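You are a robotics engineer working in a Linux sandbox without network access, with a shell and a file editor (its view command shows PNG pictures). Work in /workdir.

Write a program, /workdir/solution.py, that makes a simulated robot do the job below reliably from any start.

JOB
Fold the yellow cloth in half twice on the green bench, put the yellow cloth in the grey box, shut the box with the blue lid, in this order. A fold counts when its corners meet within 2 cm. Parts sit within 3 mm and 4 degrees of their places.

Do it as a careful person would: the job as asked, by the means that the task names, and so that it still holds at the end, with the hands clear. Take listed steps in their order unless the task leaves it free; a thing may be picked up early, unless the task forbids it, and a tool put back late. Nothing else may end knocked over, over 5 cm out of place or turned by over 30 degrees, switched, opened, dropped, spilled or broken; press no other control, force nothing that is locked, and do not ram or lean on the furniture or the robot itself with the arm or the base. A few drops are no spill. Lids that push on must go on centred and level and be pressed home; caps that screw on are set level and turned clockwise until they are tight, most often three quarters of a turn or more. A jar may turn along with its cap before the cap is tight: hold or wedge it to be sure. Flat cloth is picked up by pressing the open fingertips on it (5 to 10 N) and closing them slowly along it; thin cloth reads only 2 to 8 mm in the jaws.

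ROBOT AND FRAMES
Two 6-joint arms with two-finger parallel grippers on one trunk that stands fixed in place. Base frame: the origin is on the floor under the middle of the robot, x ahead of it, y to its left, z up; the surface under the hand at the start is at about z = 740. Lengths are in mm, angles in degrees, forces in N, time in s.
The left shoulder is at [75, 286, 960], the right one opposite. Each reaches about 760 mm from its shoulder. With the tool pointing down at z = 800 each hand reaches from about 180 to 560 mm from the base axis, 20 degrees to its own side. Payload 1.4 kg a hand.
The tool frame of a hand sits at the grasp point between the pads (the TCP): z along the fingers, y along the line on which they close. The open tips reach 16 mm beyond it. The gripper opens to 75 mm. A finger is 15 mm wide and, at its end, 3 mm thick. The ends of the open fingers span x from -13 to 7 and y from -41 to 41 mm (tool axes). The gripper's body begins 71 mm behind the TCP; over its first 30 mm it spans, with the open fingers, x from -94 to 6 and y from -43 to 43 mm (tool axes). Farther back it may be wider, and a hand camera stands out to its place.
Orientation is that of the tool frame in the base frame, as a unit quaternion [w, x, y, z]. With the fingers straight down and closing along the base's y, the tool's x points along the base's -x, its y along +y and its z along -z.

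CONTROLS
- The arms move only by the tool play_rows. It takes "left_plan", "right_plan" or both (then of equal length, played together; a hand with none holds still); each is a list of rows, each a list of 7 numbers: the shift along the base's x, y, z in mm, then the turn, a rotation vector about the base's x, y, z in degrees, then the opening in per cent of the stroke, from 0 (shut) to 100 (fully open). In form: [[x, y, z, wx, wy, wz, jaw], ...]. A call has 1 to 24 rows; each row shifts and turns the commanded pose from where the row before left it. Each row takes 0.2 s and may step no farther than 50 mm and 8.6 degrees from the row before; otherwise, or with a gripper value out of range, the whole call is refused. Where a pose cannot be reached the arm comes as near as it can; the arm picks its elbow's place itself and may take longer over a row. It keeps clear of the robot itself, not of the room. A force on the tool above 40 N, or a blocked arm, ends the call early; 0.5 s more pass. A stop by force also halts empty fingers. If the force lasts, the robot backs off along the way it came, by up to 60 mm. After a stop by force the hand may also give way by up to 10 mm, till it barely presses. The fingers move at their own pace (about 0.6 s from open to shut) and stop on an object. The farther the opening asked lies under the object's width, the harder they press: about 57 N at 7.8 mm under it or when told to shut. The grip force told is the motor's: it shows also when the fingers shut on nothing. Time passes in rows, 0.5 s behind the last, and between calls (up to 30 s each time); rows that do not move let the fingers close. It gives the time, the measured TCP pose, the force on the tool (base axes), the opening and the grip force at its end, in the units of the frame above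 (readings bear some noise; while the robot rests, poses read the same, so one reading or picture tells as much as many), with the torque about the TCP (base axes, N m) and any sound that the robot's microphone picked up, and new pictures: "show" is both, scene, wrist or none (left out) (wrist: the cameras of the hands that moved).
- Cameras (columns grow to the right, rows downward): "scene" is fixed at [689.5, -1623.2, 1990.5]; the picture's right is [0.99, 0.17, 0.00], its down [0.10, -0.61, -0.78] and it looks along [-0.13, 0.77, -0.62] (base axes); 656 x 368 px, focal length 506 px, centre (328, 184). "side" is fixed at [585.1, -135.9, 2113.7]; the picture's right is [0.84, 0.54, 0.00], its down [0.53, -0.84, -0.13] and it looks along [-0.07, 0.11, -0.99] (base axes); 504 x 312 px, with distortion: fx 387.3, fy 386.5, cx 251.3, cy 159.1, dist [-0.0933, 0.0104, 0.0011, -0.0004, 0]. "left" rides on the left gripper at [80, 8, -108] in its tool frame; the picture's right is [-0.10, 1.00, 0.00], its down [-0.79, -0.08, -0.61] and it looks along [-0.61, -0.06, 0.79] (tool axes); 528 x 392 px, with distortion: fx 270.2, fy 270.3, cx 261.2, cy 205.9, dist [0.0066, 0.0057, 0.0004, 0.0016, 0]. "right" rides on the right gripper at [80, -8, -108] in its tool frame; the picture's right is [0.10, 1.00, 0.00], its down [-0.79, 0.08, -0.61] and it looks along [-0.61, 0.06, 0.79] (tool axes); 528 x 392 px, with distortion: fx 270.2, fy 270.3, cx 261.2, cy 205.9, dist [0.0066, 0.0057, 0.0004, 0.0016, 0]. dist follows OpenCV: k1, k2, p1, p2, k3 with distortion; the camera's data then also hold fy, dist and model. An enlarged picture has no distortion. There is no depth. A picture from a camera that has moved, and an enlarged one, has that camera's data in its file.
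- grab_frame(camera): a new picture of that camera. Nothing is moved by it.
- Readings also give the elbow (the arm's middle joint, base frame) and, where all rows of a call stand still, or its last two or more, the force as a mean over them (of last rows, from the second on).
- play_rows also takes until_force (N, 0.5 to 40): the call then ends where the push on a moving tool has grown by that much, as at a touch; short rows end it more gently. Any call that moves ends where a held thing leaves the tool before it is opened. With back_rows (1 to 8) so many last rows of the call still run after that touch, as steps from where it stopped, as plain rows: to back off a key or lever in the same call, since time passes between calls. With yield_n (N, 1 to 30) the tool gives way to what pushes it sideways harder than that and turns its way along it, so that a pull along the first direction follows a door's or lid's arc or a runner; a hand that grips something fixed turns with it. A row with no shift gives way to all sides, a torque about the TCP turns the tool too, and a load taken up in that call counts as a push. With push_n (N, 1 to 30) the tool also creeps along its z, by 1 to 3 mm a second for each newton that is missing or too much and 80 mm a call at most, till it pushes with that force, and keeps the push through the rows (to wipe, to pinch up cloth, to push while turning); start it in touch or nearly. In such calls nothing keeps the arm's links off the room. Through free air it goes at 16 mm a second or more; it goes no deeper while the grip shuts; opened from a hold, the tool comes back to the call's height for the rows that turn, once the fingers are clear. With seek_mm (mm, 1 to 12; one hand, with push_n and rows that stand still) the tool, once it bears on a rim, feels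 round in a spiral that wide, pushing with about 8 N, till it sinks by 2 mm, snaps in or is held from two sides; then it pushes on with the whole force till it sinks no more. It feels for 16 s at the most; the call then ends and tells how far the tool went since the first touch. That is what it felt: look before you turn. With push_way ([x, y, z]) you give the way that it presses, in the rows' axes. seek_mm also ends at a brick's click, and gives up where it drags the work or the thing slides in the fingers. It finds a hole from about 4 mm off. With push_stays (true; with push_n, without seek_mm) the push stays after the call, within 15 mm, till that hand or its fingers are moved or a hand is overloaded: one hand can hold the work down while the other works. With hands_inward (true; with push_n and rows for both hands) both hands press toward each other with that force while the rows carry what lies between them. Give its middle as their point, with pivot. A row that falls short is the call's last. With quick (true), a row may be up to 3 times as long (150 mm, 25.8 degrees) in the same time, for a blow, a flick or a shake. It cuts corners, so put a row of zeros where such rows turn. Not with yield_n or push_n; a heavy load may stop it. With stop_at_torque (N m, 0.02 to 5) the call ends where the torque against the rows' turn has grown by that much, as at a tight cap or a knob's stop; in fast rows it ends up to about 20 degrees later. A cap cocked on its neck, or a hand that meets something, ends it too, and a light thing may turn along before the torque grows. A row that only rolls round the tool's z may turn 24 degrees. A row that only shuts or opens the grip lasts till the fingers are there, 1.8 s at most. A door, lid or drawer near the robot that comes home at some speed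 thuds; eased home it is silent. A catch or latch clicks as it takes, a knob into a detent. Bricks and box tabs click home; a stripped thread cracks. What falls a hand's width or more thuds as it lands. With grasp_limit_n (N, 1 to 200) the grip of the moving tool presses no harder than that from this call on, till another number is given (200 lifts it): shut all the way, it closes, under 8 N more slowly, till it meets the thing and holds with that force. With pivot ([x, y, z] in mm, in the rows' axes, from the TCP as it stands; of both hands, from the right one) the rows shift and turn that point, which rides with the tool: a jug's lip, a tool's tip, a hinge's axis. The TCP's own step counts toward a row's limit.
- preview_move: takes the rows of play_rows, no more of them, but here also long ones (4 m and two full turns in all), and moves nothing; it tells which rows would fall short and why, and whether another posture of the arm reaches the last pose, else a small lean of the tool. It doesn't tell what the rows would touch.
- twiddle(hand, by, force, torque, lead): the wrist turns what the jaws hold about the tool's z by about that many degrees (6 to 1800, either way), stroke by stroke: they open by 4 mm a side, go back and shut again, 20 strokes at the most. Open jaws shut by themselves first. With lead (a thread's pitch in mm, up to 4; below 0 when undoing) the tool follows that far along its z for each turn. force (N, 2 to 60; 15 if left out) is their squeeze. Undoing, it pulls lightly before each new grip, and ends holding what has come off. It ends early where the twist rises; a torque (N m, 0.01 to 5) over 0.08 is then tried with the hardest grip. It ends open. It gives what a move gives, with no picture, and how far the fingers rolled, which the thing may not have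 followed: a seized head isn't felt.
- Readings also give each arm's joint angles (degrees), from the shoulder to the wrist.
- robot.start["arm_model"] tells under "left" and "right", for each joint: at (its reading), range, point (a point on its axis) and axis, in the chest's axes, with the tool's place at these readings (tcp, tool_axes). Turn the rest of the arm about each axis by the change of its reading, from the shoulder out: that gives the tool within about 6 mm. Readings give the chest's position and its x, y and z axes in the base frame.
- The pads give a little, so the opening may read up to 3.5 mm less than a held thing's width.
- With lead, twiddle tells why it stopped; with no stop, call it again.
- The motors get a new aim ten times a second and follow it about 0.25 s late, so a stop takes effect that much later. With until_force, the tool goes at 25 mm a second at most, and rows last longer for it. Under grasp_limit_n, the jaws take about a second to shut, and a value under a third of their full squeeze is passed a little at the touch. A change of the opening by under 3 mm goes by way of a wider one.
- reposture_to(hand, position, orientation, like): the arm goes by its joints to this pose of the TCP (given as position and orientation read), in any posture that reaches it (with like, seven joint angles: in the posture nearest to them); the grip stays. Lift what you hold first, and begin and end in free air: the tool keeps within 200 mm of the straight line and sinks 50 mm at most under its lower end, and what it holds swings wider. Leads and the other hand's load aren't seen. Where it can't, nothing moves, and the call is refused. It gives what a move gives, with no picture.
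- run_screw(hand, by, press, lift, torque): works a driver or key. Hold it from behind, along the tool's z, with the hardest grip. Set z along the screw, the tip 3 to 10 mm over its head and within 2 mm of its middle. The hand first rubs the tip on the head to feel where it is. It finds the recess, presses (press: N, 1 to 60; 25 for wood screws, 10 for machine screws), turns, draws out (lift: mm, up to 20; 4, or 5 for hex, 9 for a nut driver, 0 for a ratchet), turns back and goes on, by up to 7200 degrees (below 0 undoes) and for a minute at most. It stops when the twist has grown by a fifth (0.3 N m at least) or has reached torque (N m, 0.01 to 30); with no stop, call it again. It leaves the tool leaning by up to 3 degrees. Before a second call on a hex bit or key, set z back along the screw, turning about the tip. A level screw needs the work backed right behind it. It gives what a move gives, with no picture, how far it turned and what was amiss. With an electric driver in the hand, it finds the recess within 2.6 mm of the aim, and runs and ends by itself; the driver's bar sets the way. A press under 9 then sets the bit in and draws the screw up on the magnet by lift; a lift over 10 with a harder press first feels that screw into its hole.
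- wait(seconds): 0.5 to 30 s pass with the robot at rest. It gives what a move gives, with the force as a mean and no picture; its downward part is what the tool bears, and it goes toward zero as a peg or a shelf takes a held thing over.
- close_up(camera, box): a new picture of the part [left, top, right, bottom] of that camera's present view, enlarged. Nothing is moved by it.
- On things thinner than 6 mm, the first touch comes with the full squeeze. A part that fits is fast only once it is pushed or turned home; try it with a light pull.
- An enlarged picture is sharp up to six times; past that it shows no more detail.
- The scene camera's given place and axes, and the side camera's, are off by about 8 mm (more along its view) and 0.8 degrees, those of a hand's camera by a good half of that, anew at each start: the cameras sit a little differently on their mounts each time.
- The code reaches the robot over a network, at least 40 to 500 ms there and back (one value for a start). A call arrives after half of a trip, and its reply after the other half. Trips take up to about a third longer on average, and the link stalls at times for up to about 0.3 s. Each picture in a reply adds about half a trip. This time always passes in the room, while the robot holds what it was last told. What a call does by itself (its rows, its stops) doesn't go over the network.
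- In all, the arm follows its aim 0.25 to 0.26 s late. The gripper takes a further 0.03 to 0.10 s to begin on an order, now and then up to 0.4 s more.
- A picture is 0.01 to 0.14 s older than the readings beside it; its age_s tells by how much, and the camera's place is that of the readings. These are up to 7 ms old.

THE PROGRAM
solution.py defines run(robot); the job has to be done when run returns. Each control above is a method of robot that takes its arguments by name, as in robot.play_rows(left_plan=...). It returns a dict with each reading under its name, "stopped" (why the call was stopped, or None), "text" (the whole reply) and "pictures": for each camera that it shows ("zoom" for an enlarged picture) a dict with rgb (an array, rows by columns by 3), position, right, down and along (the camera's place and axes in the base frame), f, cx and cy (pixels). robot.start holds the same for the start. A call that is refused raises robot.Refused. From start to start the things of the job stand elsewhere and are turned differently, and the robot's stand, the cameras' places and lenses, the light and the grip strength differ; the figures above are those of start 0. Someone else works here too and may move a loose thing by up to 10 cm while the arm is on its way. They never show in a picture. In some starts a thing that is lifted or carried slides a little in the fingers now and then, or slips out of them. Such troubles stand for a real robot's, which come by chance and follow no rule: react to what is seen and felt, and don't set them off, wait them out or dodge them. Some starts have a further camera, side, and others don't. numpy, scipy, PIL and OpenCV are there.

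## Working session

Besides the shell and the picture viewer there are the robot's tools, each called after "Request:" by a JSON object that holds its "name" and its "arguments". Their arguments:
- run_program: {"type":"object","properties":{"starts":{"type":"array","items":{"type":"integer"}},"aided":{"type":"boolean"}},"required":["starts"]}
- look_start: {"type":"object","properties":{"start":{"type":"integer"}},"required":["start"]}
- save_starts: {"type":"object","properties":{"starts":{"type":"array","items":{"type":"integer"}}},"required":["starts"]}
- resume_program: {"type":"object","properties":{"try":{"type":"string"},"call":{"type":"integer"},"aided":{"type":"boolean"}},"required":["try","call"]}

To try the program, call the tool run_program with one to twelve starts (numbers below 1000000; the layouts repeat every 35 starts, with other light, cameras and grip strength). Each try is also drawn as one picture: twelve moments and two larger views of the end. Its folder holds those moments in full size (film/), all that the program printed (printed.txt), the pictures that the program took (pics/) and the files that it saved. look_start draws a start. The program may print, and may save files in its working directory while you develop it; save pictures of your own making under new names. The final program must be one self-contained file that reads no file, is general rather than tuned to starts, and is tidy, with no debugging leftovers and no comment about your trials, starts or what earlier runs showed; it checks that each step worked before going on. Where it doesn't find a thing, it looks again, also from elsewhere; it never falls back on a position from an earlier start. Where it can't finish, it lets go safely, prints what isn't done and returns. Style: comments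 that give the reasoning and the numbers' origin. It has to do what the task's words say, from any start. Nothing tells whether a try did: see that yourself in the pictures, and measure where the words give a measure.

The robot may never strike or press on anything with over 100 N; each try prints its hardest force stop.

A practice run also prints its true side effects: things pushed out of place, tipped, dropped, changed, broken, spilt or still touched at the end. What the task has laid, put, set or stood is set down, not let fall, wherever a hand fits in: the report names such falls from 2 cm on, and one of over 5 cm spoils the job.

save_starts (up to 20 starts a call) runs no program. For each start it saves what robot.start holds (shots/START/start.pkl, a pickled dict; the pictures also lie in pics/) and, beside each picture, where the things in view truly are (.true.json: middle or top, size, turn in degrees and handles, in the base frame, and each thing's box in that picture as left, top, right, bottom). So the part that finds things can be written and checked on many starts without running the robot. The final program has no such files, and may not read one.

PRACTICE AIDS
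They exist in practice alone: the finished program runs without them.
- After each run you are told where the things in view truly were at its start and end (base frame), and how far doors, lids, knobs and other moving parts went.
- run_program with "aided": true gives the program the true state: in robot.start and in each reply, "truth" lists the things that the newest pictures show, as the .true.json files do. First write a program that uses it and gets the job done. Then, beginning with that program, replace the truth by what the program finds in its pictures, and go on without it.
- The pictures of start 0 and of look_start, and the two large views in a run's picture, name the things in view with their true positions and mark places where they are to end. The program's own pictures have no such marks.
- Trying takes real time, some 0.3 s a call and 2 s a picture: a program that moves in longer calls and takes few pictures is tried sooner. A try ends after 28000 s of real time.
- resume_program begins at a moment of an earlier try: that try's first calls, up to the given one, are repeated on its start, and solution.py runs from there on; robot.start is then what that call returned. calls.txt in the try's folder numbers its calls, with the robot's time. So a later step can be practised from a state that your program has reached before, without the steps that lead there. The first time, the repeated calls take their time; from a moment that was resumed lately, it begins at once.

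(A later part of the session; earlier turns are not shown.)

```bash
cd /workdir && cat src/b_job.py
```

```text
# (forward, outward, distance, yaw, tilt, ahead)
SURVEY = [(0, 120, 380, -10, 0, 18), (0, 120, 330, -95, 0, 20), (60, 130, 260, 45, -10, 15),
          (40, 90, 230, -25, 20, 31), (-90, 160, 260, -50, 0, 15)]
SEARCH = [(400, 150), (600, 150), (400, 400), (600, 400)]
DRAG = 30.0

Fold = namedtuple("Fold", "opening force inset open_inset pull lean thickness")
FIRST = Fold(38.0, 7.0, 12.0, 12.0, 8.0, 20.0, 1.5)
SECOND = Fold(66.0, 7.0, 8.0, 25.0, 4.0, 50.0, 10.0)
SCOOP = dict(opening=50.0, bite=35.0, lean=7.0, sweep=1.0, force=6.0)


def view_from(rig, goals):
    goals = {arm: goal for arm, goal in goals.items() if goal is not None}
    if goals:
        rig.travel(goals, STROKE)
    return [rig.look(arm) for arm in goals]


def search(rig, finder):
    """Looks all over the bench till the finder gives something."""
    views = rig.look_fixed()
    for x, y in SEARCH:
        found = finder(views)
        if found is not None:
            return found
        views += view_from(rig, {arm: viewpoint(arm, np.array([x, arm.side * y, rig.bench]), 400, 0) for arm in rig.arms})
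    return finder(views)


def survey(rig):
    for _ in range(3):
        corners = search(rig, lambda views: find_cloth(views, rig.bench))
        if corners is None:
            raise Trouble("the cloth is not to be seen")
        views = []
        for forward, outward, distance, yaw, tilt, ahead in SURVEY:
            views += view_from(rig, {arm: viewpoint(arm, corners.mean(axis=0) + [forward, arm.side * outward, 0],
                                                    distance, arm.side * yaw, tilt, ahead) for arm in rig.arms})
        corners = find_cloth(views, rig.bench)
        if corners is None:
            continue
        sheet, agreed = calibrate(rig.arms, views, corners, rig.bench)
        if agreed:
            rig.bench = sheet.middle[2]
            for view in views:
                view.place, view.axes = view.arm.camera(view.angles)
            rig.chart(views)
            rig.places = {"cloth": sheet.middle}
            for slab in (BOX, LID):
                pose = spot_slab(views, slab, rig.bench + slab.top)
                rig.places[slab.name] = None if pose is None else pose[0]
            return sheet
        for arm in rig.arms:
            arm.errors = ERROR_MEAN.copy()
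    raise Trouble("the pictures of the cloth do not agree")


def inspect(rig, thickness):
    for _ in range(3):
        middle = rig.places["cloth"]
        views = view_from(rig, {arm: viewpoint(arm, middle + [0, arm.side * 120, 0], 350, -65 * arm.side, ahead=19) for arm in rig.arms})
        rig.chart(views)
        sheet = trace_sheet(views, rig.bench, thickness)
        if sheet is None:
            corners = search(rig, lambda views: find_cloth(views, rig.bench))
            if corners is None:
                break
            rig.places["cloth"] = corners.mean(axis=0)
            continue
        rig.places["cloth"] = sheet.middle
        note("inspect", np.round(sheet.corners[:, :2]).tolist(), sheet.lengths); draw(rig, views, sheet, "inspect")  #D
        if np.linalg.norm(sheet.middle - middle) < 50:
            return sheet
    raise Trouble("the cloth is not to be seen")


def pair(rig, middle, angle, span, tilts, lean=0.0):
    across = heading(angle + 90)
    return {arm: (middle + arm.side * span / 2 * across, turn(-lean * across) @ hand_axes(angle - 90 * arm.side, tilt))
            for arm, tilt in zip(rig.arms, tilts)}


def fold_line(sheet, fold, loose):
    angle = 0.0 if fold is FIRST else wrap(bearing(sheet.edges[sheet.facing(loose)]), 180)
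    left = sheet.facing(heading(angle + 90))
    ends = [sheet.on_edge(k) - sheet.normals[k] * (fold.open_inset if sheet.normals[k] @ loose > 0 else fold.inset)
            for k in (left, (left + 2) % 4)]
    line = ends[0] - ends[1]
    return (ends[0] + ends[1]) / 2 + UP, bearing(line) - 90, np.linalg.norm(line)


def pinch_tilts(rig, fold, middle, angle, span, spare=0.0):
    if fold is FIRST:
        choices = [(15, 15), (24, 15), (15, 24), (24, 24)]
    else:
        choices = [(far, near) if angle < 0 else (near, far) for far, near in ((20, 32), (26, 26), (14, 38), (30, 22))]
    for tilts in choices:
        if all(arm.reaches(tip + 8 * UP + spare * way, rot, 4.0)
               for arm, (tip, rot) in pair(rig, middle, angle, span, tilts).items()
               for way in (unit((tip - arm.base) * [1, 1, 0]), -AHEAD)):
            return np.array(tilts, float)
    return None


def laying(site, way, size, fold):
    """Places of the fold line and shares of the lean, from hanging free to lying with its middle at the site."""
    drop = (size - fold.opening) / 2
    end = site + way * (drop - size / 4)
    return [(end - back * way + high * UP, share) for back, high, share in (
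        (drop + DRAG + 10, drop + 15, 0.5), (drop + DRAG - 5, drop - 8, 0.6), (DRAG + 20, 30, 1), (DRAG, 20, 1), (0, 16, 1))]


def strip_site(rig, size):
    room, sites = rig.room(), []
    for angle in (-55, -50, -45, 45, 50, 55):
        ahead, across = heading(angle), heading(angle + 90)
        rim = np.array([a * ahead * size / 4 + b * across * size / 2 for a in (-1, 0, 1) for b in np.linspace(-1, 1, 7)])
        for x in range(340, 560, 10):
            for y in range(-140, 150, 10):
                site = np.array([x, y, rig.bench])
                margin = min(room(site + rim).min(), room(site + DRAG * ahead + rim).min() + 10)
                if margin > -30 and pinch_tilts(rig, SECOND, site, wrap(angle + 90, 180), size / 2 - 25, 16) is not None:
                    sites.append((2 * max(0, 20 - margin) + 0.5 * abs(abs(angle) - 45) + 0.1 * math.hypot(x - 420, y), angle, site))
    plans = []
    for cost, angle, site in sorted(sites, key=lambda choice: choice[0])[:150]:
        path = [pair(rig, place - back * AHEAD, angle, size, (15, 15), share * FIRST.lean)
                for (place, share), back in zip(laying(site, -heading(angle), size, FIRST)[::4], (0, 8))]
        plans.append((cost + max(arm.ease(*pose)[1] for poses in path for arm, pose in poses.items()), site, angle, path))
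    for cost, site, angle, path in sorted(plans, key=lambda plan: plan[0])[:30]:
        if cost < np.inf and rig.allows([eased(poses) for poses in path]):
            note("strip site", cost, site, angle)  #D
            return site, angle
    raise Trouble("there is no room to lay the cloth")


def packet_site(rig, size):
    room, box = rig.room(), rig.places["box"]
    rim = np.array([[a, b, 0] for a in (-1, 0, 1, 1.4) for b in (-1, 0, 1)]) * size / 4
    clear = -30 if box is None else max(-30, box[1] + BOX.half + 230)
    sites = [np.array([x, y, rig.bench]) for x in range(380, 520, 10) for y in range(-120, 110, 10)]
    return min(sites, key=lambda site: 3 * max(0, 25 - room(site + rim).min()) + math.hypot(site[0] - 440, site[1] - clear)), 0.0


def draw_near(rig, sheet, fold, loose):
    """Pulls the cloth by its near edge to where both hands reach the fold line."""
    room, (middle, angle, span) = rig.room(), fold_line(sheet, fold, loose)
    rim = np.array([sheet.on_edge(k, share) for k in range(4) for share in np.linspace(0, 1, 7)])
    shifts = [np.array([x, y, 0.0]) for x in range(-250, 10, 10) for y in range(-150, 160, 10)]
    shifts.sort(key=lambda shift: math.hypot(shift[0], 2 * shift[1]) + 5 * max(0, 15 - room(rim + shift).min()))
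    shift = next((shift for shift in shifts if pinch_tilts(rig, fold, middle + shift, angle, span, 20) is not None), None)
    if shift is None:
        raise Trouble("the cloth cannot be brought within reach")
    note("draw near", shift)  #D
    near = sheet.facing(-AHEAD)
    poses = {arm: (sheet.on_edge(near, 0.5 - 0.37 * arm.side) - 15 * sheet.normals[near] + UP, hand_axes(0, 25)) for arm in rig.arms}
    rig.travel(raised(poses, 80), 25)
    rig.move([raised(poses, 7)], 70)
    rig.press(poses, 5)
    rig.follow({arm: [arm.order(tip + t * shift, rot, -5 * UP) for t in np.linspace(0.2, 1, 5)] for arm, (tip, rot) in poses.items()}, 50)
    poses = shifted(poses, shift)
    rig.move([poses, raised(poses, 80)], 70)
    rig.places["cloth"] = sheet.middle + shift


def lies_still(views, sheet):
    points = np.array([sheet.on_edge(k, share) - 9 * sheet.normals[k] + 2 * UP for k in range(4) for share in np.linspace(0.1, 0.9, 9)])
    return sum(view.at(view.green, view.pixels(points)).sum() for view in views) < 3


def extent(view, start, way):
    """How far the cloth reaches from a point along a way, or None where its end is hidden."""
    steps = np.arange(40, 200, 1.0)
    pixels = view.pixels(start + np.outer(steps, way))
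    yellow, green = view.at(view.yellow, pixels), view.at(view.green, pixels)
    if not yellow.any():
        return None
    last = np.nonzero(yellow)[0].max()
    return steps[last] if green[last:last + 12].any() else None


def pinch(rig, sheet, grips, opening, force):
    arms = list(grips)
    rig.move([raised(grips, 60), shifted(grips, 7 * UP)], 80, opening)
    rig.settle(shifted(grips, 7 * UP))
    if not lies_still([rig.look(arm) for arm in arms], sheet):
        raise Trouble("the cloth has been moved")
    rig.press(grips, force)
    show(rig, "press", arms, grips)  #D
    rig.hold(arms, list(np.linspace(opening, 0, 2 + int(opening / 6))[1:]) + [0, 0])
    show(rig, "shut", arms, grips)  #D
    if min(arm.width for arm in arms) < EMPTY:
        unpinch(rig, grips, opening, force)
        raise Trouble("the fingers shut on nothing")


def unpinch(rig, grips, opening, force):
    rig.press(grips, force)
    rig.hold(list(grips), list(np.linspace(0, opening + 8, 8)[1:]) + [opening + 8])
    rig.move([grips, raised(grips, 60)], 70)


def carry(rig, stations, speed):
    rig.move([eased(poses) for poses in stations], speed)
    show(rig, "carry", list(stations[0]), stations[-1])  #D
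    if min(arm.width for arm in stations[0]) < EMPTY:
        raise Trouble("the cloth slipped out of the fingers")


def release(rig, poses):
    rig.hold(list(poses), [5, 10, 16, 16])
    back = {arm: (tip - 35 * rot[:, 2], rot) for arm, (tip, rot) in eased(poses).items()}
    apart = {arm: (tip + 40 * rot[:, 0] * [1, 1, 0], rot) for arm, (tip, rot) in back.items()}
    rig.move([eased(back), raised(apart, 80)], 70)


def fold_cloth(rig, sheet, fold, loose, size):
    """Lifts the cloth by both ends of the fold line and lays it down doubled; gives the way its loose ends point."""
    middle, angle, span = fold_line(sheet, fold, loose)
    tilts = pinch_tilts(rig, fold, middle, angle, span, 2)
    if tilts is None:
        draw_near(rig, sheet, fold, loose)
        return None
    rig.travel(raised(pair(rig, middle, angle, span + 40, tilts), 100), fold.opening)
    site, final = strip_site(rig, size) if fold is FIRST else packet_site(rig, size)
    views = [rig.look(arm) for arm in rig.arms]
    if not lies_still(views, sheet):
        raise Trouble("the cloth has been moved")
    sheet = trace_sheet(views, rig.bench, fold.thickness, sheet.corners)
    middle, angle, span = fold_line(sheet, fold, loose)
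    note("fold", np.round(sheet.corners[:, :2]).tolist(), sheet.lengths, middle, angle, span, tilts, site, final)  #D
    grips = pair(rig, middle, angle, span, tilts)
    pinch(rig, sheet, grips, fold.opening, fold.force)
    for arm in rig.arms:
        view = rig.look(arm)
        start = arm.tip() * [1, 1, 0] + UP * (rig.bench + 2) - 14 * arm.side * heading(angle + 90)
        note("extent", arm.name, [extent(view, start, sign * heading(angle)) for sign in (1, -1)]); keep(view.rgb, "shut")  #D
        arm.trim = np.zeros(6)
    rig.move([grips], 80)
    stations = laying(site, -heading(final), size, fold)
    top, last = stations[0][0][2] - middle[2], np.full(2, tilts.mean())
    carry(rig, [pair(rig, middle + high * UP, angle, span + fold.pull, tilts) for high in (15, 60, 100, top)], 70)
    for arm in rig.arms: snap(rig, arm, "lift")  #D
    start = middle + top * UP
    carry(rig, [pair(rig, start + t * (stations[0][0] - start) + 35 * math.sin(math.pi * t) ** 0.5 * UP, angle + t * (final - angle),
                     span + fold.pull, tilts + t * (last - tilts), t * fold.lean / 2) for t in (0.15, 0.5, 0.85, 1.0)], 90)
    rig.places["cloth"] = site
    path = [pair(rig, place, final, span + fold.pull, last, share * fold.lean) for place, share in stations[1:]]
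    carry(rig, path, 50)
    release(rig, path[-1])
    return heading(final)


def shape(sheet, size):
    short, long = np.sort([sheet.lengths[::2].mean(), sheet.lengths[1::2].mean()]) / size
    if short > 0.92:
        return 0
    if 0.42 < short < 0.56 and long > 0.92:
        return 1
    if 0.42 < short and long < 0.57:
        return 2
    return None


def locate(rig, slab, arm, height=None):
    """The box or lid as one hand's camera sees it from above."""
    height = rig.bench + slab.top if height is None else height
    for _ in range(4):
        place = rig.places[slab.name]
        if place is None:
            pose = search(rig, lambda views: spot_slab(views, slab, height))
            if pose is None:
                break
            place = pose[0]
        views = view_from(rig, {arm: viewpoint(arm, place, 310, 0, -10, 21)})
        for view in views: keep(view.rgb, "locate")  #D
        pose = spot_slab(views, slab, height) if views else None
        rig.places[slab.name] = None if pose is None else pose[0]
        if pose is not None and np.linalg.norm(pose[0] - place) < 40:
            pose, sides = trace_slab(views, slab, pose, [10, 10, 1.5, 0.2, 0.2, 5])
            if sides >= 3:
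                rig.chart(views)
                rig.places[slab.name] = pose[0]
                return pose
    raise Trouble(f"the {slab.name} is not to be seen")


def pack(rig, packet, loose, size):
    arm, opening, bite, tilt = rig.right, SCOOP["opening"], SCOOP["bite"], 10.0
    rig.travel({rig.left: rig.home(rig.left)})
    box = locate(rig, BOX, arm)

    def held(place, yaw, lean):
        return {arm: (place, turn(-lean * heading(yaw + 90)) @ hand_axes(yaw + 90, tilt))}

    spine = packet.facing(-loose)
    inward = unit(packet.normals[(spine + 2) % 4] - packet.normals[spine])
    along, angle = np.cross(UP, inward), bearing(inward)
    tip = packet.on_edge(spine) + inward * (bite - opening / 2)
    tip += along * ((packet.middle - tip) @ along) + 3 * UP
    grip = held(tip, angle, SCOOP["lean"])
    rig.travel(raised(grip, 100), opening)
    rig.move([shifted(grip, 12 * UP)], 80, opening)
    rig.settle(shifted(grip, 12 * UP))
    if not lies_still([rig.look(arm)], packet):
        raise Trouble("the cloth has been moved")
    rig.press(grip, SCOOP["force"])
    tipzoom(rig, arm, "Ypress")  #D
    jaws = list(np.linspace(opening, 0, 2 + int(opening / 6))[1:]) + [0, 0]
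    track = [arm.order(tip + inward * SCOOP["sweep"] * (opening - jaw) / 2, grip[arm][1], -SCOOP["force"] * UP) for jaw in jaws]
    rig.play({arm: track[:5]}, jaws[:5]); tipzoom(rig, arm, "Yhalf"); track, jaws = track[5:], jaws[5:]  #D
    rig.play({arm: track}, jaws)
    tip = tip + inward * SCOOP["sweep"] * opening / 2
    show(rig, "shut", [arm], held(tip, angle, SCOOP["lean"])); tipzoom(rig, arm, "Yshut")  #D
    arm.trim = np.zeros(6)
    rig.move([held(tip, angle, SCOOP["lean"])], 80)
    carry(rig, [held(tip + forward * heading(angle) + high * UP, angle, lean)
                for forward, high, lean in ((15, 50, 7), (50, 150, 10), (50, 200, 10))], 70)
    snap(rig, arm, "Yhang")  #D
    yaw = wrap(bearing(box[1][:, 0]), 90)
    floor = box[0] - UP * (BOX.depth - 4)
    path = [held(floor + forward * heading(yaw) + high * UP, yaw, lean)
            for forward, high, lean in ((120, 200, 20), (120, 150, 20), (60, 140, 25), (0, 90, 25), (-30, 35, 25), (-48, 14, 20))]
    carry(rig, path[:1], 110)
    carry(rig, path[1:], 50)
    rig.hold([arm], [5, 10, 14, 14])
    rig.move([raised(path[-1], 25), raised(path[-1], 100)], 60)
    return box


def knob_grip(lid, yaw, tilt):
    rot = turn(np.degrees(np.cross(UP, lid[1][:, 2]))) @ hand_axes(yaw, tilt)
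    return lid[0] + 14.5 * lid[1][:, 2] + rot @ (TIP - [-1, 0, 7]), rot


def carried(grip, lid, goal):
    """The hand pose that brings the lid, held with this grip, to the goal."""
    change = goal[1] @ lid[1].T
    return goal[0] + change @ (grip[0] - lid[0]), change @ grip[1]


def plan_lid(arm, lid, goal, aligned):
    best = np.inf, None, None
    own = wrap(bearing(lid[1][:, 0]), 90)
    for yaw in (own + np.arange(-90, 91, 90) if aligned else np.arange(-90, 91, 15)):
        for tilt in range(5, 45, 5):
            grip = knob_grip(lid, yaw, tilt)
            for quarter in range(4):
                end = goal[0], turn(UP * 90 * quarter) @ goal[1]
                twist = abs(wrap(bearing(end[1][:, 0]) - bearing(lid[1][:, 0])))
                cost = tilt + 0.1 * twist + 0.1 * abs(yaw)
                poses = grip, carried(grip, lid, end)
                if cost < best[0] and all(arm.reaches(tip + UP * high, rot, 8.0) for tip, rot in poses for high in (0, 65)):
                    best = cost, (yaw, tilt), end
    return best[1:]


def take_lid(rig, arm, lid, yaw, tilt):
    grip = {arm: knob_grip(lid, yaw, tilt)}
    rig.travel(raised(grip, 90), 55)
    rig.move([shifted(grip, 35 * UP)], 70)
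    lid, sides = trace_slab([rig.look(arm)], LID, lid, [5, 5, 1, 0.3, 0.3, 3])
    if sides < 2:
        raise Trouble("the lid has been moved")
    grip = {arm: knob_grip(lid, yaw, tilt)}
    rig.move([shifted(grip, 3 * UP)], 50)
    rig.settle(grip, 1.5)
    rig.hold([arm], [40, 30, 20, 10, 10])
    show(rig, "knob", [arm], grip)  #D
    if not 15 < arm.width < 35:
        raise Trouble("the fingers missed the knob")
    in_hand = (arm.tip(), arm.pose()[1]), lid
    arm.trim = np.zeros(6)
    rig.move([shifted(grip, 20 * UP)], 40)
    return lid_in_hand(rig, arm, in_hand)


def lid_in_hand(rig, arm, in_hand):
    """Where the held lid is now; gives the hand's pose and the lid's."""
    if not 15 < arm.width < 35:
        raise Trouble("the lid slipped out of the fingers")
    hand = arm.tip(), arm.pose()[1]
    view = rig.look(arm)
    keep(view.rgb, "held"); note("expect", carried(in_hand[1], in_hand[0], hand)[0])  #D
    lid, sides = trace_slab([view], LID, carried(in_hand[1], in_hand[0], hand), [3, 3, 1.5, 1, 1, 3])
    return hand, lid


def drop_lid(rig, arm):
    rig.hold([arm], [28, 34, 42, 50, 50])
    arm.trim = np.zeros(6)
    hand = {arm: (arm.tip(), arm.pose()[1])}
    rig.move([raised(hand, 40), raised(hand, 90)], 70)


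def relay(rig, lid):
    arm, room = rig.left, rig.room()
    rim = np.array([[a, b, 0] for a in (-1, 0, 1) for b in (-1, 0, 1)]) * LID.half
    sites = [np.array([x, y, rig.bench + LID.top]) for x in range(340, 500, 10) for y in range(-80, 90, 10)]
    site = min(sites, key=lambda site: 3 * max(0, 25 - room(site + rim).min()) + math.hypot(site[0] - 400, site[1]))
    grip, goal = plan_lid(arm, lid, (site, np.eye(3)), False)
    note("relay", site, grip)  #D
    if grip is None:
        raise Trouble("the lid is out of reach")
    hand, lid = take_lid(rig, arm, lid, *grip)
    over = goal[0] + 18 * UP, goal[1]
    rig.move([{arm: carried(hand, lid, between(lid, over, t))} for t in (0.25, 0.5, 0.75, 1)], 100)
    rig.places["lid"] = site
    hand, lid = lid_in_hand(rig, arm, (hand, lid))
    poses = {arm: carried(hand, lid, goal)}
    rig.move([shifted(poses, 3 * UP)], 40)
    rig.press(poses, 3)
    show(rig, "set", [arm], poses)  #D
    rig.move([poses], 40)
    drop_lid(rig, arm)


def put_on(rig, lid, box, grip, goal):
    arm = rig.right
    hand, lid = take_lid(rig, arm, lid, *grip)
    over = goal[0] + 16 * UP, goal[1]
    high = np.r_[lid[0][:2], max(lid[0][2], over[0][2])], lid[1]
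    rig.move([{arm: carried(hand, lid, high)}], 60)
    underside(rig, high[0])  #D
    rig.move([{arm: carried(hand, lid, between(high, over, t))} for t in (0.25, 0.5, 0.75, 1)], 100)
    hand, lid = lid_in_hand(rig, arm, (hand, lid))
    poses = {arm: carried(hand, lid, goal)}
    rig.move([shifted(poses, 10 * UP)], 30)
    rig.settle(shifted(poses, 10 * UP), 0.7)
    truth(rig, "above")  #D
    rig.press(poses, 5)
    show(rig, "seat", [arm], poses); truth(rig, "seat")  #D
    rig.move([poses], 40)
    drop_lid(rig, arm)
    rig.places["lid"] = goal[0]


def shut(rig):
    rig.travel({rig.right: rig.home(rig.right)})
    relay(rig, locate(rig, LID, rig.left))
    rig.travel({rig.left: rig.home(rig.left)})
    box = locate(rig, BOX, rig.right)
    lid = locate(rig, LID, rig.right)
    grip, goal = plan_lid(rig.right, lid, (box[0] + UP * LID.depth, box[1]), True)
    note("put on", grip)  #D
    put_on(rig, lid, box, grip, goal)
    locate(rig, LID, rig.right, goal[0][2])


def let_go(rig):
    for arm in rig.arms:
        arm.trim = np.zeros(6)
    rig.hold(rig.arms, [10, 20, 30])
    rig.move([raised({arm: (arm.tip(), arm.pose()[1]) for arm in rig.arms}, 80)], 70)


def run(robot):
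    rig = Rig(robot)
    begin(rig)  #D
    sheet = survey(rig)
    size, loose = sheet.lengths.mean(), AHEAD
    for _ in range(7):
        try:
            folds = shape(sheet, size)
            note("== state", folds, rig.reply["time_s"]); checkpoint(rig, f"s{folds}", sheet=(sheet.corners, sheet.bows), loose=loose, size=size); corner_views(rig, sheet, folds, loose)  #D
            if folds is None:
                print("not done")
                return
            if folds == 2:
                pack(rig, sheet, loose, size)
                break
            pointing = fold_cloth(rig, sheet, (FIRST, SECOND)[folds], loose, size)
            loose = loose if pointing is None else pointing
        except Trouble as trouble:
            note("TROUBLE", trouble)  #D
            let_go(rig)
        sheet = inspect(rig, 10.0)
    box_view(rig); checkpoint(rig, "in")  #D
    shut(rig)
    rig.travel({arm: rig.home(arm) for arm in rig.arms})
    truth(rig, "end")  #D
```

```bash
cd /workdir && cat src/dbg.py dev/e15.py dev/e14.py; cat dev/b.sh dev/x.sh dev/g.sh dev/res.sh dev/wrap.py
```

```text
import pickle, builtins, time
np.set_printoptions(precision=1,suppress=True,linewidth=220,legacy='1.25')
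_LOG=open('log.txt','w'); _N=[0]; _T={}
def note(*a): builtins.print(*[round(float(x),2) if isinstance(x,(float,np.floating)) else x for x in a],file=_LOG,flush=True)
def keep(rgb,tag):
    _N[0]+=1; cv2.imwrite(f'z{_N[0]:02d}_{tag}.png',rgb[...,::-1])
def snap(rig,arm,tag):
    v=rig.look(arm); keep(v.rgb,tag+'_'+arm.name[0]); return v
def show(rig,tag,arms=None,goal=None):
    for a in arms or rig.arms:
        g=''
        if goal: G=goal[a]; g=('err',a.tip()-G[0],turn_vector(a.pose()[1]@G[1].T))
        note(tag,a.name[0],rig.reply['time_s'],a.tip(),*g,'F',a.force,'w',a.width)
def zoom(rig,cam,P,mm,tag=''):
    p=rig.start0['pictures'][cam]
    c=View(p).pixels(P)[0]; r=mm*p['f']/np.linalg.norm(np.array(P)-p['position']); h,w=p['rgb'].shape[:2]
    rr=rig.robot.close_up(camera=cam,box=[int(max(0,c[0]-r)),int(max(0,c[1]-r*.7)),int(min(w,c[0]+r)),int(min(h,c[1]+r*.7))])
    keep(rr['pictures']['zoom']['rgb'],tag)
def truth(rig,tag):
    r=rig.robot.grab_frame(camera='right')
    for t in r.get('truth',[]):
        if t['name'] in('blue lid','grey box'): note('  truth',tag,t['name'],t['centre'],t['yaw'],t['tilt'],t['foot_top_z'])
class Counter:
    def __init__(s,robot): s._r=robot; s.n=0; s.t=0
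    def __getattr__(s,k):
        v=getattr(s._r,k)
        if callable(v) and k!='Refused':
            def f(**kw):
                s.n+=1; r=v(**kw); s.t=r.get('time_s',s.t)
                for t in r.get('truth',[]):
                    if 'centre' in t:
                        o=_T.get(t['name'])
                        if o is None or np.linalg.norm(np.array(o)-t['centre'])>(1.5 if t['name']=='grey box' else 8):
                            note('  [moved]',s.n,s.t,t['name'],t['centre'],t.get('yaw','')); _T[t['name']]=t['centre']
                snd=[l for l in r.get('text','').split('\n') if 'sound' in l or 'heard' in l]
                if snd: note('  [sound]',s.n,s.t,snd)
                return r
            return f
        return v
def begin(rig):
    rig.start0=rig.robot.start; rig.robot=Counter(rig.robot); note('cameras',rig.fixed)
def checkpoint(rig,name,**kw):
    rig.hold(rig.arms[:1],[rig.arms[0].jaw])
    st={k:v for k,v in rig.start0.items()}; st['pictures']={c:{k:(v if k!='rgb' else np.zeros_like(v)) for k,v in p.items()} for c,p in st['pictures'].items()}
    pickle.dump(dict(start=st,arms=[(a.errors,a.command,a.jaw) for a in rig.arms],bench=rig.bench,free=rig.free,places=rig.places,n=rig.robot.n,kw=kw),open(f'{name}_{rig.robot.n}.ck','wb'))
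    note('CHECKPOINT',name,'call',rig.robot.n)
def resume(robot):
    import base64,zlib,types
    d=pickle.loads(zlib.decompress(base64.b64decode(CK)))
    rig=Rig(types.SimpleNamespace(start=d['start'])); rig.robot=Counter(robot); rig.robot.n=d['n']; rig.bench=d['bench']; rig.reply=robot.start
    rig.start0=d['start']; rig.free=d['free']; rig.places=d['places']
    for a,(e,c,j) in zip(rig.arms,d['arms']): a.errors,a.command,a.jaw=e,c,j; a.read(robot.start)
    return rig,d['kw']
def draw(rig,views,sheet,tag,marks=(),size=220):
    c=sheet.middle; g=np.stack(np.meshgrid(np.arange(size,-size,-1.),np.arange(size,-size,-1.),2.0,indexing='ij'),-1)[:,:,0]+c
    for v in views:
        px=v.pixels(g).reshape(2*size,2*size,2).astype(np.float32)
        im=cv2.remap(v.rgb,px[...,0],px[...,1],cv2.INTER_CUBIC)
        P=lambda p:(int(size-(p[1]-c[1])),int(size-(p[0]-c[0])))
        for k in range(4):
            for t in np.linspace(0,1,21): cv2.circle(im,P(sheet.on_edge(k,t)),1,(255,0,0),-1)
        for m in marks: cv2.circle(im,P(m),3,(0,0,255),-1)
        keep(im,tag+'_'+(v.arm.name[0] if v.arm else 'f'))
def closeup(rig,arm,P,tag,z=3,half=45,step=.2):
    v=View(rig.start0['pictures'][arm.name],arm); c=v.pixels(P)[0]
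    r=half*1.5*v.focal/np.linalg.norm(P-v.place)
    box=[int(max(0,c[0]-r)),int(max(0,c[1]-r)),int(min(528,c[0]+r)),int(min(392,c[1]+r))]
    if box[2]-box[0]<20 or box[3]-box[1]<20: return
    pic=rig.robot.close_up(camera=arm.name,box=box)['pictures']['zoom']; w=View(pic,arm)
    ax=np.arange(half,-half,-step); g=np.stack(np.meshgrid(ax,ax,z,indexing='ij'),-1)[:,:,0]+P
    px=w.pixels(g).reshape(len(ax),len(ax),2).astype(np.float32); im=cv2.remap(w.rgb,px[...,0],px[...,1],cv2.INTER_CUBIC)
    n=int(10/step); im=np.clip(im.astype(np.float32)*2.6-1.6*cv2.GaussianBlur(im,(0,0),1.2/step),0,255).astype(np.uint8); im[n//2::n,n//2::n]=(255,0,0); im[n//2+1::n,n//2::n]=(255,0,0); im[n//2::n,n//2+1::n]=(255,0,0); im[n//2+1::n,n//2+1::n]=(255,0,0); keep(im,tag)
def corner_views(rig,sheet,folds,loose):
    if not folds: return
    k=sheet.facing(loose); P=sorted((sheet.corners[k],sheet.corners[(k+1)%4]),key=lambda p:-p[1])
    if folds==1:
        goals={a:viewpoint(a,p,240,-30*a.side,-5,14) for a,p in zip(rig.arms,P)}
        view_from(rig,goals)
        for a,p in zip(rig.arms,P): closeup(rig,a,p,'Xc1',half=35)
    else:
        a=rig.right
        rig.travel({rig.left:rig.home(rig.left),a:viewpoint(a,sheet.middle+[-10,0,0],320,0,-12,18)},75)
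        closeup(rig,a,sheet.middle,'Xpacket',half=125,step=.4)
def box_view(rig):
    a=rig.right; B=rig.places['box']
    rig.travel({a:viewpoint(a,B+[-10,0,-30],330,0,-12,18)},75)
    closeup(rig,a,B+[0,0,-41],'Xbox',half=105,step=.4)
def underside(rig,P):
    pass
def tipzoom(rig,arm,tag,w=70):
    v=View(rig.start0['pictures'][arm.name],arm); c=v.pixels(arm.tip())[0]
    pic=rig.robot.close_up(camera=arm.name,box=[int(c[0]-w*1.3),int(c[1]-w*0.8),int(c[0]+w*1.3),int(c[1]+w*0.8)])['pictures']['zoom']
    keep(pic['rgb'],tag+'_'+arm.name[0])
LAYOUTS={0: [379.0, -26.0, 392.0, 344.0], 1: [479.0, -72.0, 436.0, 246.0], 2: [447.0, -26.0, 412.0, 326.0], 3: [392.0, 21.0, 432.0, 356.0], 4: [375.0, 2.0, 519.0, 420.0], 5: [485.0, -31.0, 489.0, 315.0], 6: [558.0, -131.0, 626.0, 242.0], 7: [515.0, -38.0, 479.0, 251.0], 8: [514.0, -42.0, 570.0, 317.0], 9: [396.0, -46.0, 459.0, 301.0], 10: [380.0, -56.0, 454.0, 301.0], 11: [448.0, -67.0, 377.0, 327.0], 12: [458.0, -19.0, 472.0, 371.0], 13: [426.0, -17.0, 504.0, 355.0], 14: [416.0, -40.0, 440.0, 389.0], 15: [434.0, -15.0, 448.0, 346.0], 16: [424.0, -136.0, 404.0, 256.0], 17: [499.0, -89.0, 532.0, 323.0], 18: [547.0, -85.0, 544.0, 221.0], 19: [464.0, -10.0, 498.0, 382.0], 20: [449.0, 33.0, 538.0, 372.0], 21: [493.0, -42.0, 443.0, 329.0], 22: [412.0, -37.0, 371.0, 266.0], 23: [369.0, -37.0, 507.0, 324.0], 24: [454.0, -19.0, 629.0, 313.0], 25: [417.0, -14.0, 407.0, 409.0], 26: [469.0, -140.0, 509.0, 220.0], 27: [583.0, 47.0, 559.0, 362.0], 28: [524.0, 39.0, 567.0, 370.0], 29: [447.0, -70.0, 516.0, 322.0], 30: [489.0, -28.0, 411.0, 296.0], 31: [427.0, -10.0, 512.0, 299.0], 32: [478.0, -69.0, 513.0, 307.0], 33: [400.0, 29.0, 527.0, 418.0], 34: [455.0, -25.0, 583.0, 277.0]}
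def which(robot):
    t={k['name']:k for k in robot.start['truth']}; c=[*t['yellow cloth']['centre'][:2],*t['blue lid']['centre'][:2]]
    return min(LAYOUTS,key=lambda n:np.abs(np.array(LAYOUTS[n])-c).sum())
TILTS=((26,26),(20,32),(32,20),(14,38),(38,14))
def side_by_side(rig, middle, angle, span, lean, spare=0.0):
    for tilts in TILTS:
        if all(arm.reaches(tip + spare * way, rot, 4.0) for arm, (tip, rot) in pair(rig, middle, angle, span, tilts, lean).items()
               for way in (unit((tip - arm.base) * [1, 1, 0]), -AHEAD)):
            return np.array(tilts, float)
    return None

def sweep(rig, sheet, pins, way, opening, force):
    arms=list(pins)
    grips=shifted(pins,-way*opening/2)
    rig.travel(raised(grips,70),opening)
    rig.move([shifted(grips,12*UP)],80); rig.settle(shifted(grips,12*UP))
    rig.press(grips,force); show(rig,'press',arms,grips)
    jaws=list(np.linspace(opening,0,2+int(opening/6))[1:])+[0,0]
    rig.play({a:[a.order(t-way*j/2,r,-force*UP) for j in jaws] for a,(t,r) in pins.items()},jaws)
    show(rig,'shut',arms,pins)
    for a in arms: a.trim=np.zeros(6)
    rig.move([pins],80)

def track(views, sheet, end, bench, shift):
    pivot=sheet.on_edge(end); points=np.vstack([v.on_level(v.cloth_border(3),bench+2) for v in views])
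    def local(x,p): return (p-pivot-np.r_[x[:2],0])@turn(UP*x[2])+pivot
    x=np.r_[shift[:2],0]
    for gate in (40,20,10):
        p=local(x,points); off=outline_miss(p[:,:2],sheet.corners[:,:2],sheet.bows)[0]
        near=points[((pivot-p)@sheet.normals[end]<75)&(np.abs(off)<gate)]
        x=fit([(lambda x:outline_miss(local(x,near)[:,:2],sheet.corners[:,:2],sheet.bows)[0],np.arange(3))],np.r_[shift[:2],0],[30,30,10],[gate/2,gate/4,gate/5],x)
    note('track',x,shift,len(near))
    return Sheet((sheet.corners-pivot)@turn(UP*x[2]).T+pivot+np.r_[x[:2],0],sheet.bows)

def flip(rig, sheet, loose, P):
    bite,opening,force,lean=P['bite'],P['opening'],P['force'],P['lean']
    k=sheet.facing(loose); way=unit(sheet.edges[k]); way=way*np.sign(way[0]); angle=bearing(way)
    near,far=sheet.facing(-way),sheet.facing(way)
    ends=[sheet.on_edge(near,share)+bite*way+UP for share in (20/sheet.lengths[near],1-20/sheet.lengths[near])]
    across=np.cross(UP,way); span=(ends[0]-ends[1])@across; middle=(ends[0]+ends[1])/2
    tilts=side_by_side(rig,middle-way*opening/2,angle,span,lean)
    note('flip',middle,angle,span,tilts,(ends[0]-ends[1])@way)
    def at(mid,tilts,lean,extra=0): 
        return {a:(t+way*a.side*((ends[0]-ends[1])@way)/2*extra,r) for a,(t,r) in pair(rig,mid,angle,span,tilts,lean).items()}
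    pins=at(middle,tilts,lean,1)
    radius=(sheet.on_edge(k)-middle)@way; crease=middle+radius*way
    for drag in range(0,200,10):
        last=side_by_side(rig,crease+(radius-drag)*way+10*UP,angle,span,P['back'],10)
        if last is not None: break
    note('drag',drag,radius,last)
    sweep(rig,sheet,pins,way,opening,force)
    carry(rig,[at(middle+15*way+45*UP,tilts,0,1)],50)
    for a in rig.arms: snap(rig,a,'Xup')
    if drag:
        carry(rig,[at(middle+(55-drag)*way+115*UP,tilts,0,1)],60)
    carry(rig,[at(crease+(s-drag)*way+h*UP,last,0) for s,h in ((-20,radius-8),(30,radius-14))],60)
    views=[rig.look(a) for a in rig.arms]
    moved=track(views,sheet,far,rig.bench,-drag*way); draw(rig,views,moved,'Xtrack')
    way2=unit(moved.edges[k]); way2*=np.sign(way2[0]); across2=np.cross(UP,way2)
    def mirror(s,h,lean):
        out={}
        for a,(t,r) in pair(rig,middle,bearing(way2),span,last,lean).items():
            d=pins[a][0]-sheet.on_edge(k)
            out[a]=(moved.on_edge(k)-(d@way+radius-s)*way2+(d@across)*across2+h*UP,r)
        return out
    path=[mirror(radius*math.cos(t)*0.96,radius*math.sin(t)*0.88,P['back']) for t in np.radians([55,35,20])]+[mirror(radius,P['high'],P['back'])]
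    carry(rig,path,50); rig.settle(path[-1])
    for a in rig.arms: snap(rig,a,'Xlaid')
    jaws=[6,14,24,34,44,44]
    rig.play({a:[a.order(t+way2*j/2,r) for j in jaws] for a,(t,r) in path[-1].items()},jaws)
    end=shifted(path[-1],way2*(22+P['iron']))
    rig.move([eased(end),raised(end,70)],50)
    rig.places['cloth']=moved.middle+75*way2
    return way2

D=dict(bite=28,opening=45,force=12,lean=4,back=0,high=10,iron=0)
VAR={1:{},2:dict(iron=20),12:dict(bite=22,opening=38),13:dict(bite=35,opening=50,iron=20),14:dict(lean=6,force=16),15:dict(back=-10),20:dict(force=8),24:dict(lean=2.5)}
def run(robot):
    global strip_site
    rig=Rig(robot); begin(rig); L,R=rig.arms
    P={**D,**VAR[which(robot)]}; note('VAR',VAR[which(robot)])
    sg=1 if which(robot) in (1,2,14,13) else -1
    strip_site=lambda rig,size:(np.array([445.,-30*sg,rig.bench]),-55*sg)
    sheet=survey(rig); size=sheet.lengths.mean()
    loose=fold_cloth(rig,sheet,FIRST,AHEAD,size)
    sheet=inspect(rig,10.0)
    checkpoint(rig,'s1',sheet=(sheet.corners,sheet.bows),loose=loose,size=size)
    try: loose=flip(rig,sheet,loose,P)
    except Trouble as t: note('TROUBLE',t); return
    sheet=inspect(rig,10.0); corner_views(rig,sheet,2,loose)
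    checkpoint(rig,'s2',sheet=(sheet.corners,sheet.bows),loose=loose,size=size)
# per round: opening, bite, force, tilt, (lean,sweep) left, (lean,sweep) right
VAR={1:[(35,25,8,10,(2,1),(2,0)),(50,40,8,10,(2,1),(2,0))],
     2:[(35,25,16,10,(2,1),(2,0)),(50,40,16,10,(2,1),(2,0))],
     12:[(35,25,16,10,(5,1),(5,0)),(50,40,16,10,(5,1),(5,0))],
     13:[(25,17,12,10,(3,1),(3,0)),(70,60,16,10,(2,1),(2,0))],
     14:[(35,25,12,0,(3,1),(3,0)),(45,25,12,0,(3,1),(3,0))],
     15:[(35,25,12,25,(3,1),(3,0)),(45,25,12,25,(3,1),(3,0))]}
def run(robot):
    global strip_site
    rig=Rig(robot); begin(rig); L,R=rig.arms
    V=VAR[which(robot)]
    strip_site=lambda rig,size:(np.array([410.,0,rig.bench]),0)
    sheet=survey(rig); size=sheet.lengths.mean()
    loose=fold_cloth(rig,sheet,FIRST,AHEAD,size)
    for n,(opening,bite,force,tilt,*own) in enumerate(V):
        sheet=inspect(rig,10.0); note('VAR',V[n])
        if n==0: checkpoint(rig,'s1',sheet=(sheet.corners,sheet.bows),loose=loose,size=size)
        G={}; W={}
        for a,(lean,sw) in zip(rig.arms,own):
            k=sheet.facing(heading(90*a.side)); out=sheet.normals[k]; share=(0.15,0.4)[n]
            P=sheet.on_edge(k,share if a is L else 1-share)
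            G[a]=(P-out*(bite-opening/2)+UP, turn(lean*np.cross(UP,out))@hand_axes(bearing(out)-90*a.side,tilt)); W[a]=(out,sw)
        rig.travel(raised(G,70),opening); rig.move([shifted(G,8*UP)],80); rig.settle(shifted(G,8*UP)); rig.press(G,force); show(rig,'press',None,G)
        jaws=list(np.linspace(opening,0,2+int(opening/6))[1:])+[0,0]
        at=lambda a,j:G[a][0]-W[a][0]*W[a][1]*(opening-j)/2
        rig.play({a:[a.order(at(a,j),G[a][1],-force*UP) for j in jaws] for a in G},jaws)
        H={a:(at(a,0),G[a][1]) for a in G}; show(rig,'shut',None,H)
        up={a:(t+40*UP-10*W[a][0],r) for a,(t,r) in H.items()}
        rig.move([H,up],50); show(rig,'shut up',None,up)
        for a in G: tipzoom(rig,a,'X',90)
        dn={a:(t+8*UP+(bite-10)*W[a][0],turn(30*np.cross(UP,W[a][0]))@r) for a,(t,r) in H.items()}
        rig.move([eased(dn)],50); release(rig,dn)
    inspect(rig,10.0)
cd /workdir
if [ -n "$1" ]; then python3 -c "
import base64,zlib,sys
print('CK=',base64.b64encode(zlib.compress(open('$1','rb').read())))" > dev/_ck.py; cat src/a_base.py src/b_job.py src/dbg.py dev/_ck.py $2 > solution.py
else cat src/a_base.py src/b_job.py src/dbg.py > solution.py; fi
python3 -m py_compile solution.py; python3 -m pyflakes solution.py 2>/dev/null | grep -v "multiple\|unused"; date
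cd /workdir; cat src/a_base.py src/b_job.py src/dbg.py "$@" dev/wrap.py > solution.py; python3 -m py_compile solution.py; date
# usage: g.sh 'grep pattern' 'picture glob' cols width  -> over the starts of the newest run
cd /workdir; rm -f dev/m.png; date; n=$(ls runs | tail -1 | cut -c1-3); f=""
for d in $(ls -dv runs/${n}_*); do echo "## $d"; grep -E "$1" $d/log.txt | sed -E "s/\[.*err.*\] w/w/; s/array//g" | grep -v "moved. [123] " | cut -c1-${W:-170}; f="$f $(ls $d/$2 2>/dev/null)"; done
[ -n "$3" ] && python3 dev/mont.py $3 $4 $f
cd /workdir; date; d=$(ls -dt runs/*_start$1 | head -1); cat $d/log.txt; python3 dev/mont.py ${2:-6} ${3:-320} $d/z*.png

_run=run
def run(robot):
    import traceback
    try: _run(robot)
    except Exception as e: note('TROUBLE crash',repr(e),[f'{f.name}:{f.lineno}' for f in traceback.extract_tb(e.__traceback__)][1:])
```

```bash
cd /workdir && ls runs/028_start1 runs/028_start2 && cat runs/028_start1/log.txt | cut -c1-220 | tail -40
```

```text
runs/028_start1:
calls.txt
film
film.png
log.txt
pics
printed.txt
s1_42.ck
solution.py
z01_shut.png
z02_shut.png
z03_lift_l.png
z04_lift_r.png
z05_inspect_l.png
z06_inspect_r.png
z07_Xup_l.png
z08_Xup_r.png
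z09_Xtrack_l.png
z10_Xtrack_r.png

runs/028_start2:
calls.txt
film
film.png
log.txt
pics
printed.txt
s1_43.ck
solution.py
z01_shut.png
z02_shut.png
z03_lift_l.png
z04_lift_r.png
z05_inspect_l.png
z06_inspect_r.png
z07_Xup_l.png
z08_Xup_r.png
z09_Xtrack_l.png
z10_Xtrack_r.png
press l 35.1 [478.8  66.4 740. ] err [-1.1  1.  -0.3] [0.2 0.4 0.4] F [-4.6  2.8  8.2] w 38.2
press r 35.1 [ 469.6 -217.5  741.4] err [-0.1 -0.9  1.1] [-0.3  0.  -0.2] F [-1.8 -0.9  8.2] w 37.9
shut l 37.8 [478.9  66.1 740.8] err [-1.   0.7  0.5] [0.3 0.1 0.5] F [-0.1  0.1  8.2] w 2.1
shut r 37.8 [ 469.5 -217.5  741.4] err [-0.2 -0.9  1.1] [-0.3 -0.1 -0.2] F [-0.3 -0.1  8.7] w 2.0
extent left [129.0, 128.0]
extent right [130.0, 130.0]
  [moved] 32 42.8 yellow cloth [475.0, -72.0, 818.0] 
carry l 42.8 [479.2  66.7 882.3] err [-0.8 -2.7 -4.7] [ 0.1  0.4 -0.1] F [-4.2  2.5 -1.8] w 2.1
carry r 42.8 [ 469.4 -219.9  882.7] err [-0.   0.7 -4.3] [-0.4  0.2  0.1] F [-0.3  0.6 -0.7] w 2.0
  [moved] 35 46.5 yellow cloth [516.0, -122.0, 826.0] 
carry l 46.5 [627.1 -41.4 887.6] err [-3.2  0.3  0.6] [-16.8 -24.1   6.1] F [ 2.  -0.5  0.6] w 2.1
carry r 46.5 [ 397.2 -206.3  889.1] err [4.6 1.9 2. ] [ 0.7 -1.   0.6] F [-1.1 -0.8  0.5] w 2.0
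  [moved] 36 52.1 yellow cloth [451.0, -32.0, 744.0] 
carry l 52.1 [530.3  96.3 753.5] err [-1.  -3.5 -1.9] [-0.3  0.2 17.1] F [ 3.3 -1.9 -0.7] w 2.1
carry r 52.1 [296.2 -63.1 757.8] err [2.7 3.6 2.5] [ 1.4 -0.1  0.1] F [ 0.3 -0.6  0. ] w 2.0
inspect [[282.0, -57.0], [370.0, -181.0], [619.0, -7.0], [534.0, 109.0]] [151.2 304.2 143.9 301.8]
CHECKPOINT s1 call 42
flip [ 349.  -103.   740.3] 34.88 111.2 [26. 26.] -2.39
drag 100 124.72 [32. 20.]
settled l 68.3 [295.4 -65.9 749.8] err [-2.4  5.  -2.5] [1.  0.5 0.1] F [-0.8  2.5 -0.4] w 44.8
settled r 68.3 [ 363.7 -161.8  752.5] err [ 0.4 -1.   0.2] [-0.1 -0.1 -0.1] F [ 0.4 -1.2  2.3] w 44.9
press l 71.2 [293.9 -64.9 742.2] err [-3.9  6.1  1.9] [ 1.7  1.  -0.7] F [-2.6  7.1 14.4] w 44.3
press r 71.2 [ 363.5 -162.7  742.6] err [ 0.1 -1.9  2.3] [ 0.5  0.4 -0.7] F [ 3.4 -3.9 16.6] w 44.9
  [moved] 49 73.9 yellow cloth [441.0, -37.0, 742.0] 
shut l 73.9 [299.5 -65.1 742.2] err [-16.8  -7.    1.9] [-0.6  3.2 -1. ] F [-4.6  2.3 15.4] w 7.7
shut r 73.9 [ 370.6 -158.8  742.7] err [-11.2 -10.8   2.4] [-0.5  2.5 -0.9] F [-1.1 -7.3 17.4] w 1.8
  [moved] 51 77.5 yellow cloth [443.0, -30.0, 748.0] 
carry l 77.5 [325.8 -48.9 781.4] err [-2.8  0.6 -3.9] [ 0.2  0.3 -0.5] F [-0.7 -1.7 -0.9] w 2.1
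carry r 77.5 [ 396.5 -140.1  785.3] err [ 2.4 -0.7 -0.1] [ 0.5 -0.3 -0.1] F [-2.9 -1.5 -0.3] w 1.8
  [moved] 54 80.3 yellow cloth [382.0, -53.0, 772.0] 
carry l 80.3 [276.7 -79.7 850.5] err [-2.6  4.1 -4.8] [ 1.   0.7 -0.7] F [-2.5  4.2 -1. ] w 2.1
carry r 80.3 [ 348.9 -172.6  854.2] err [ 4.   1.1 -1.1] [ 0.5 -0.6 -0.1] F [ 7.2 -1.2 -0.9] w 1.8
  [moved] 55 83.0 yellow cloth [401.0, -36.0, 767.0] 
carry l 83.0 [355.2 -21.4 845.3] err [-6.9  4.7 -5.8] [1.1 0.7 0. ] F [-1.7  1.4 -1.6] w 2.1
carry r 83.0 [ 425.3 -113.9  857.1] err [-0.4  3.5  6. ] [1.7 0.  0.2] F [-2.3 -1.   1.4] w 1.8
track [-76.7 -27.1  -0.4] [-82.  -57.2  -0. ] 137
  [moved] 58 88.1 yellow cloth [434.0, -6.0, 746.0] 
carry l 88.1 [436.7  57.8 748.7] err [-9.6 -1.4 -0.6] [-0.2  1.3 -0.5] F [-2.7  1.2  3.4] w 2.1
carry r 88.1 [509.8 -29.  760.8] err [ 2.4  4.8 11.5] [ 4.7 -4.4 -0.3] F [ 5.7  4.3 -0.4] w 1.8
TROUBLE the right hand cannot reach [507. -34. 749.]
```

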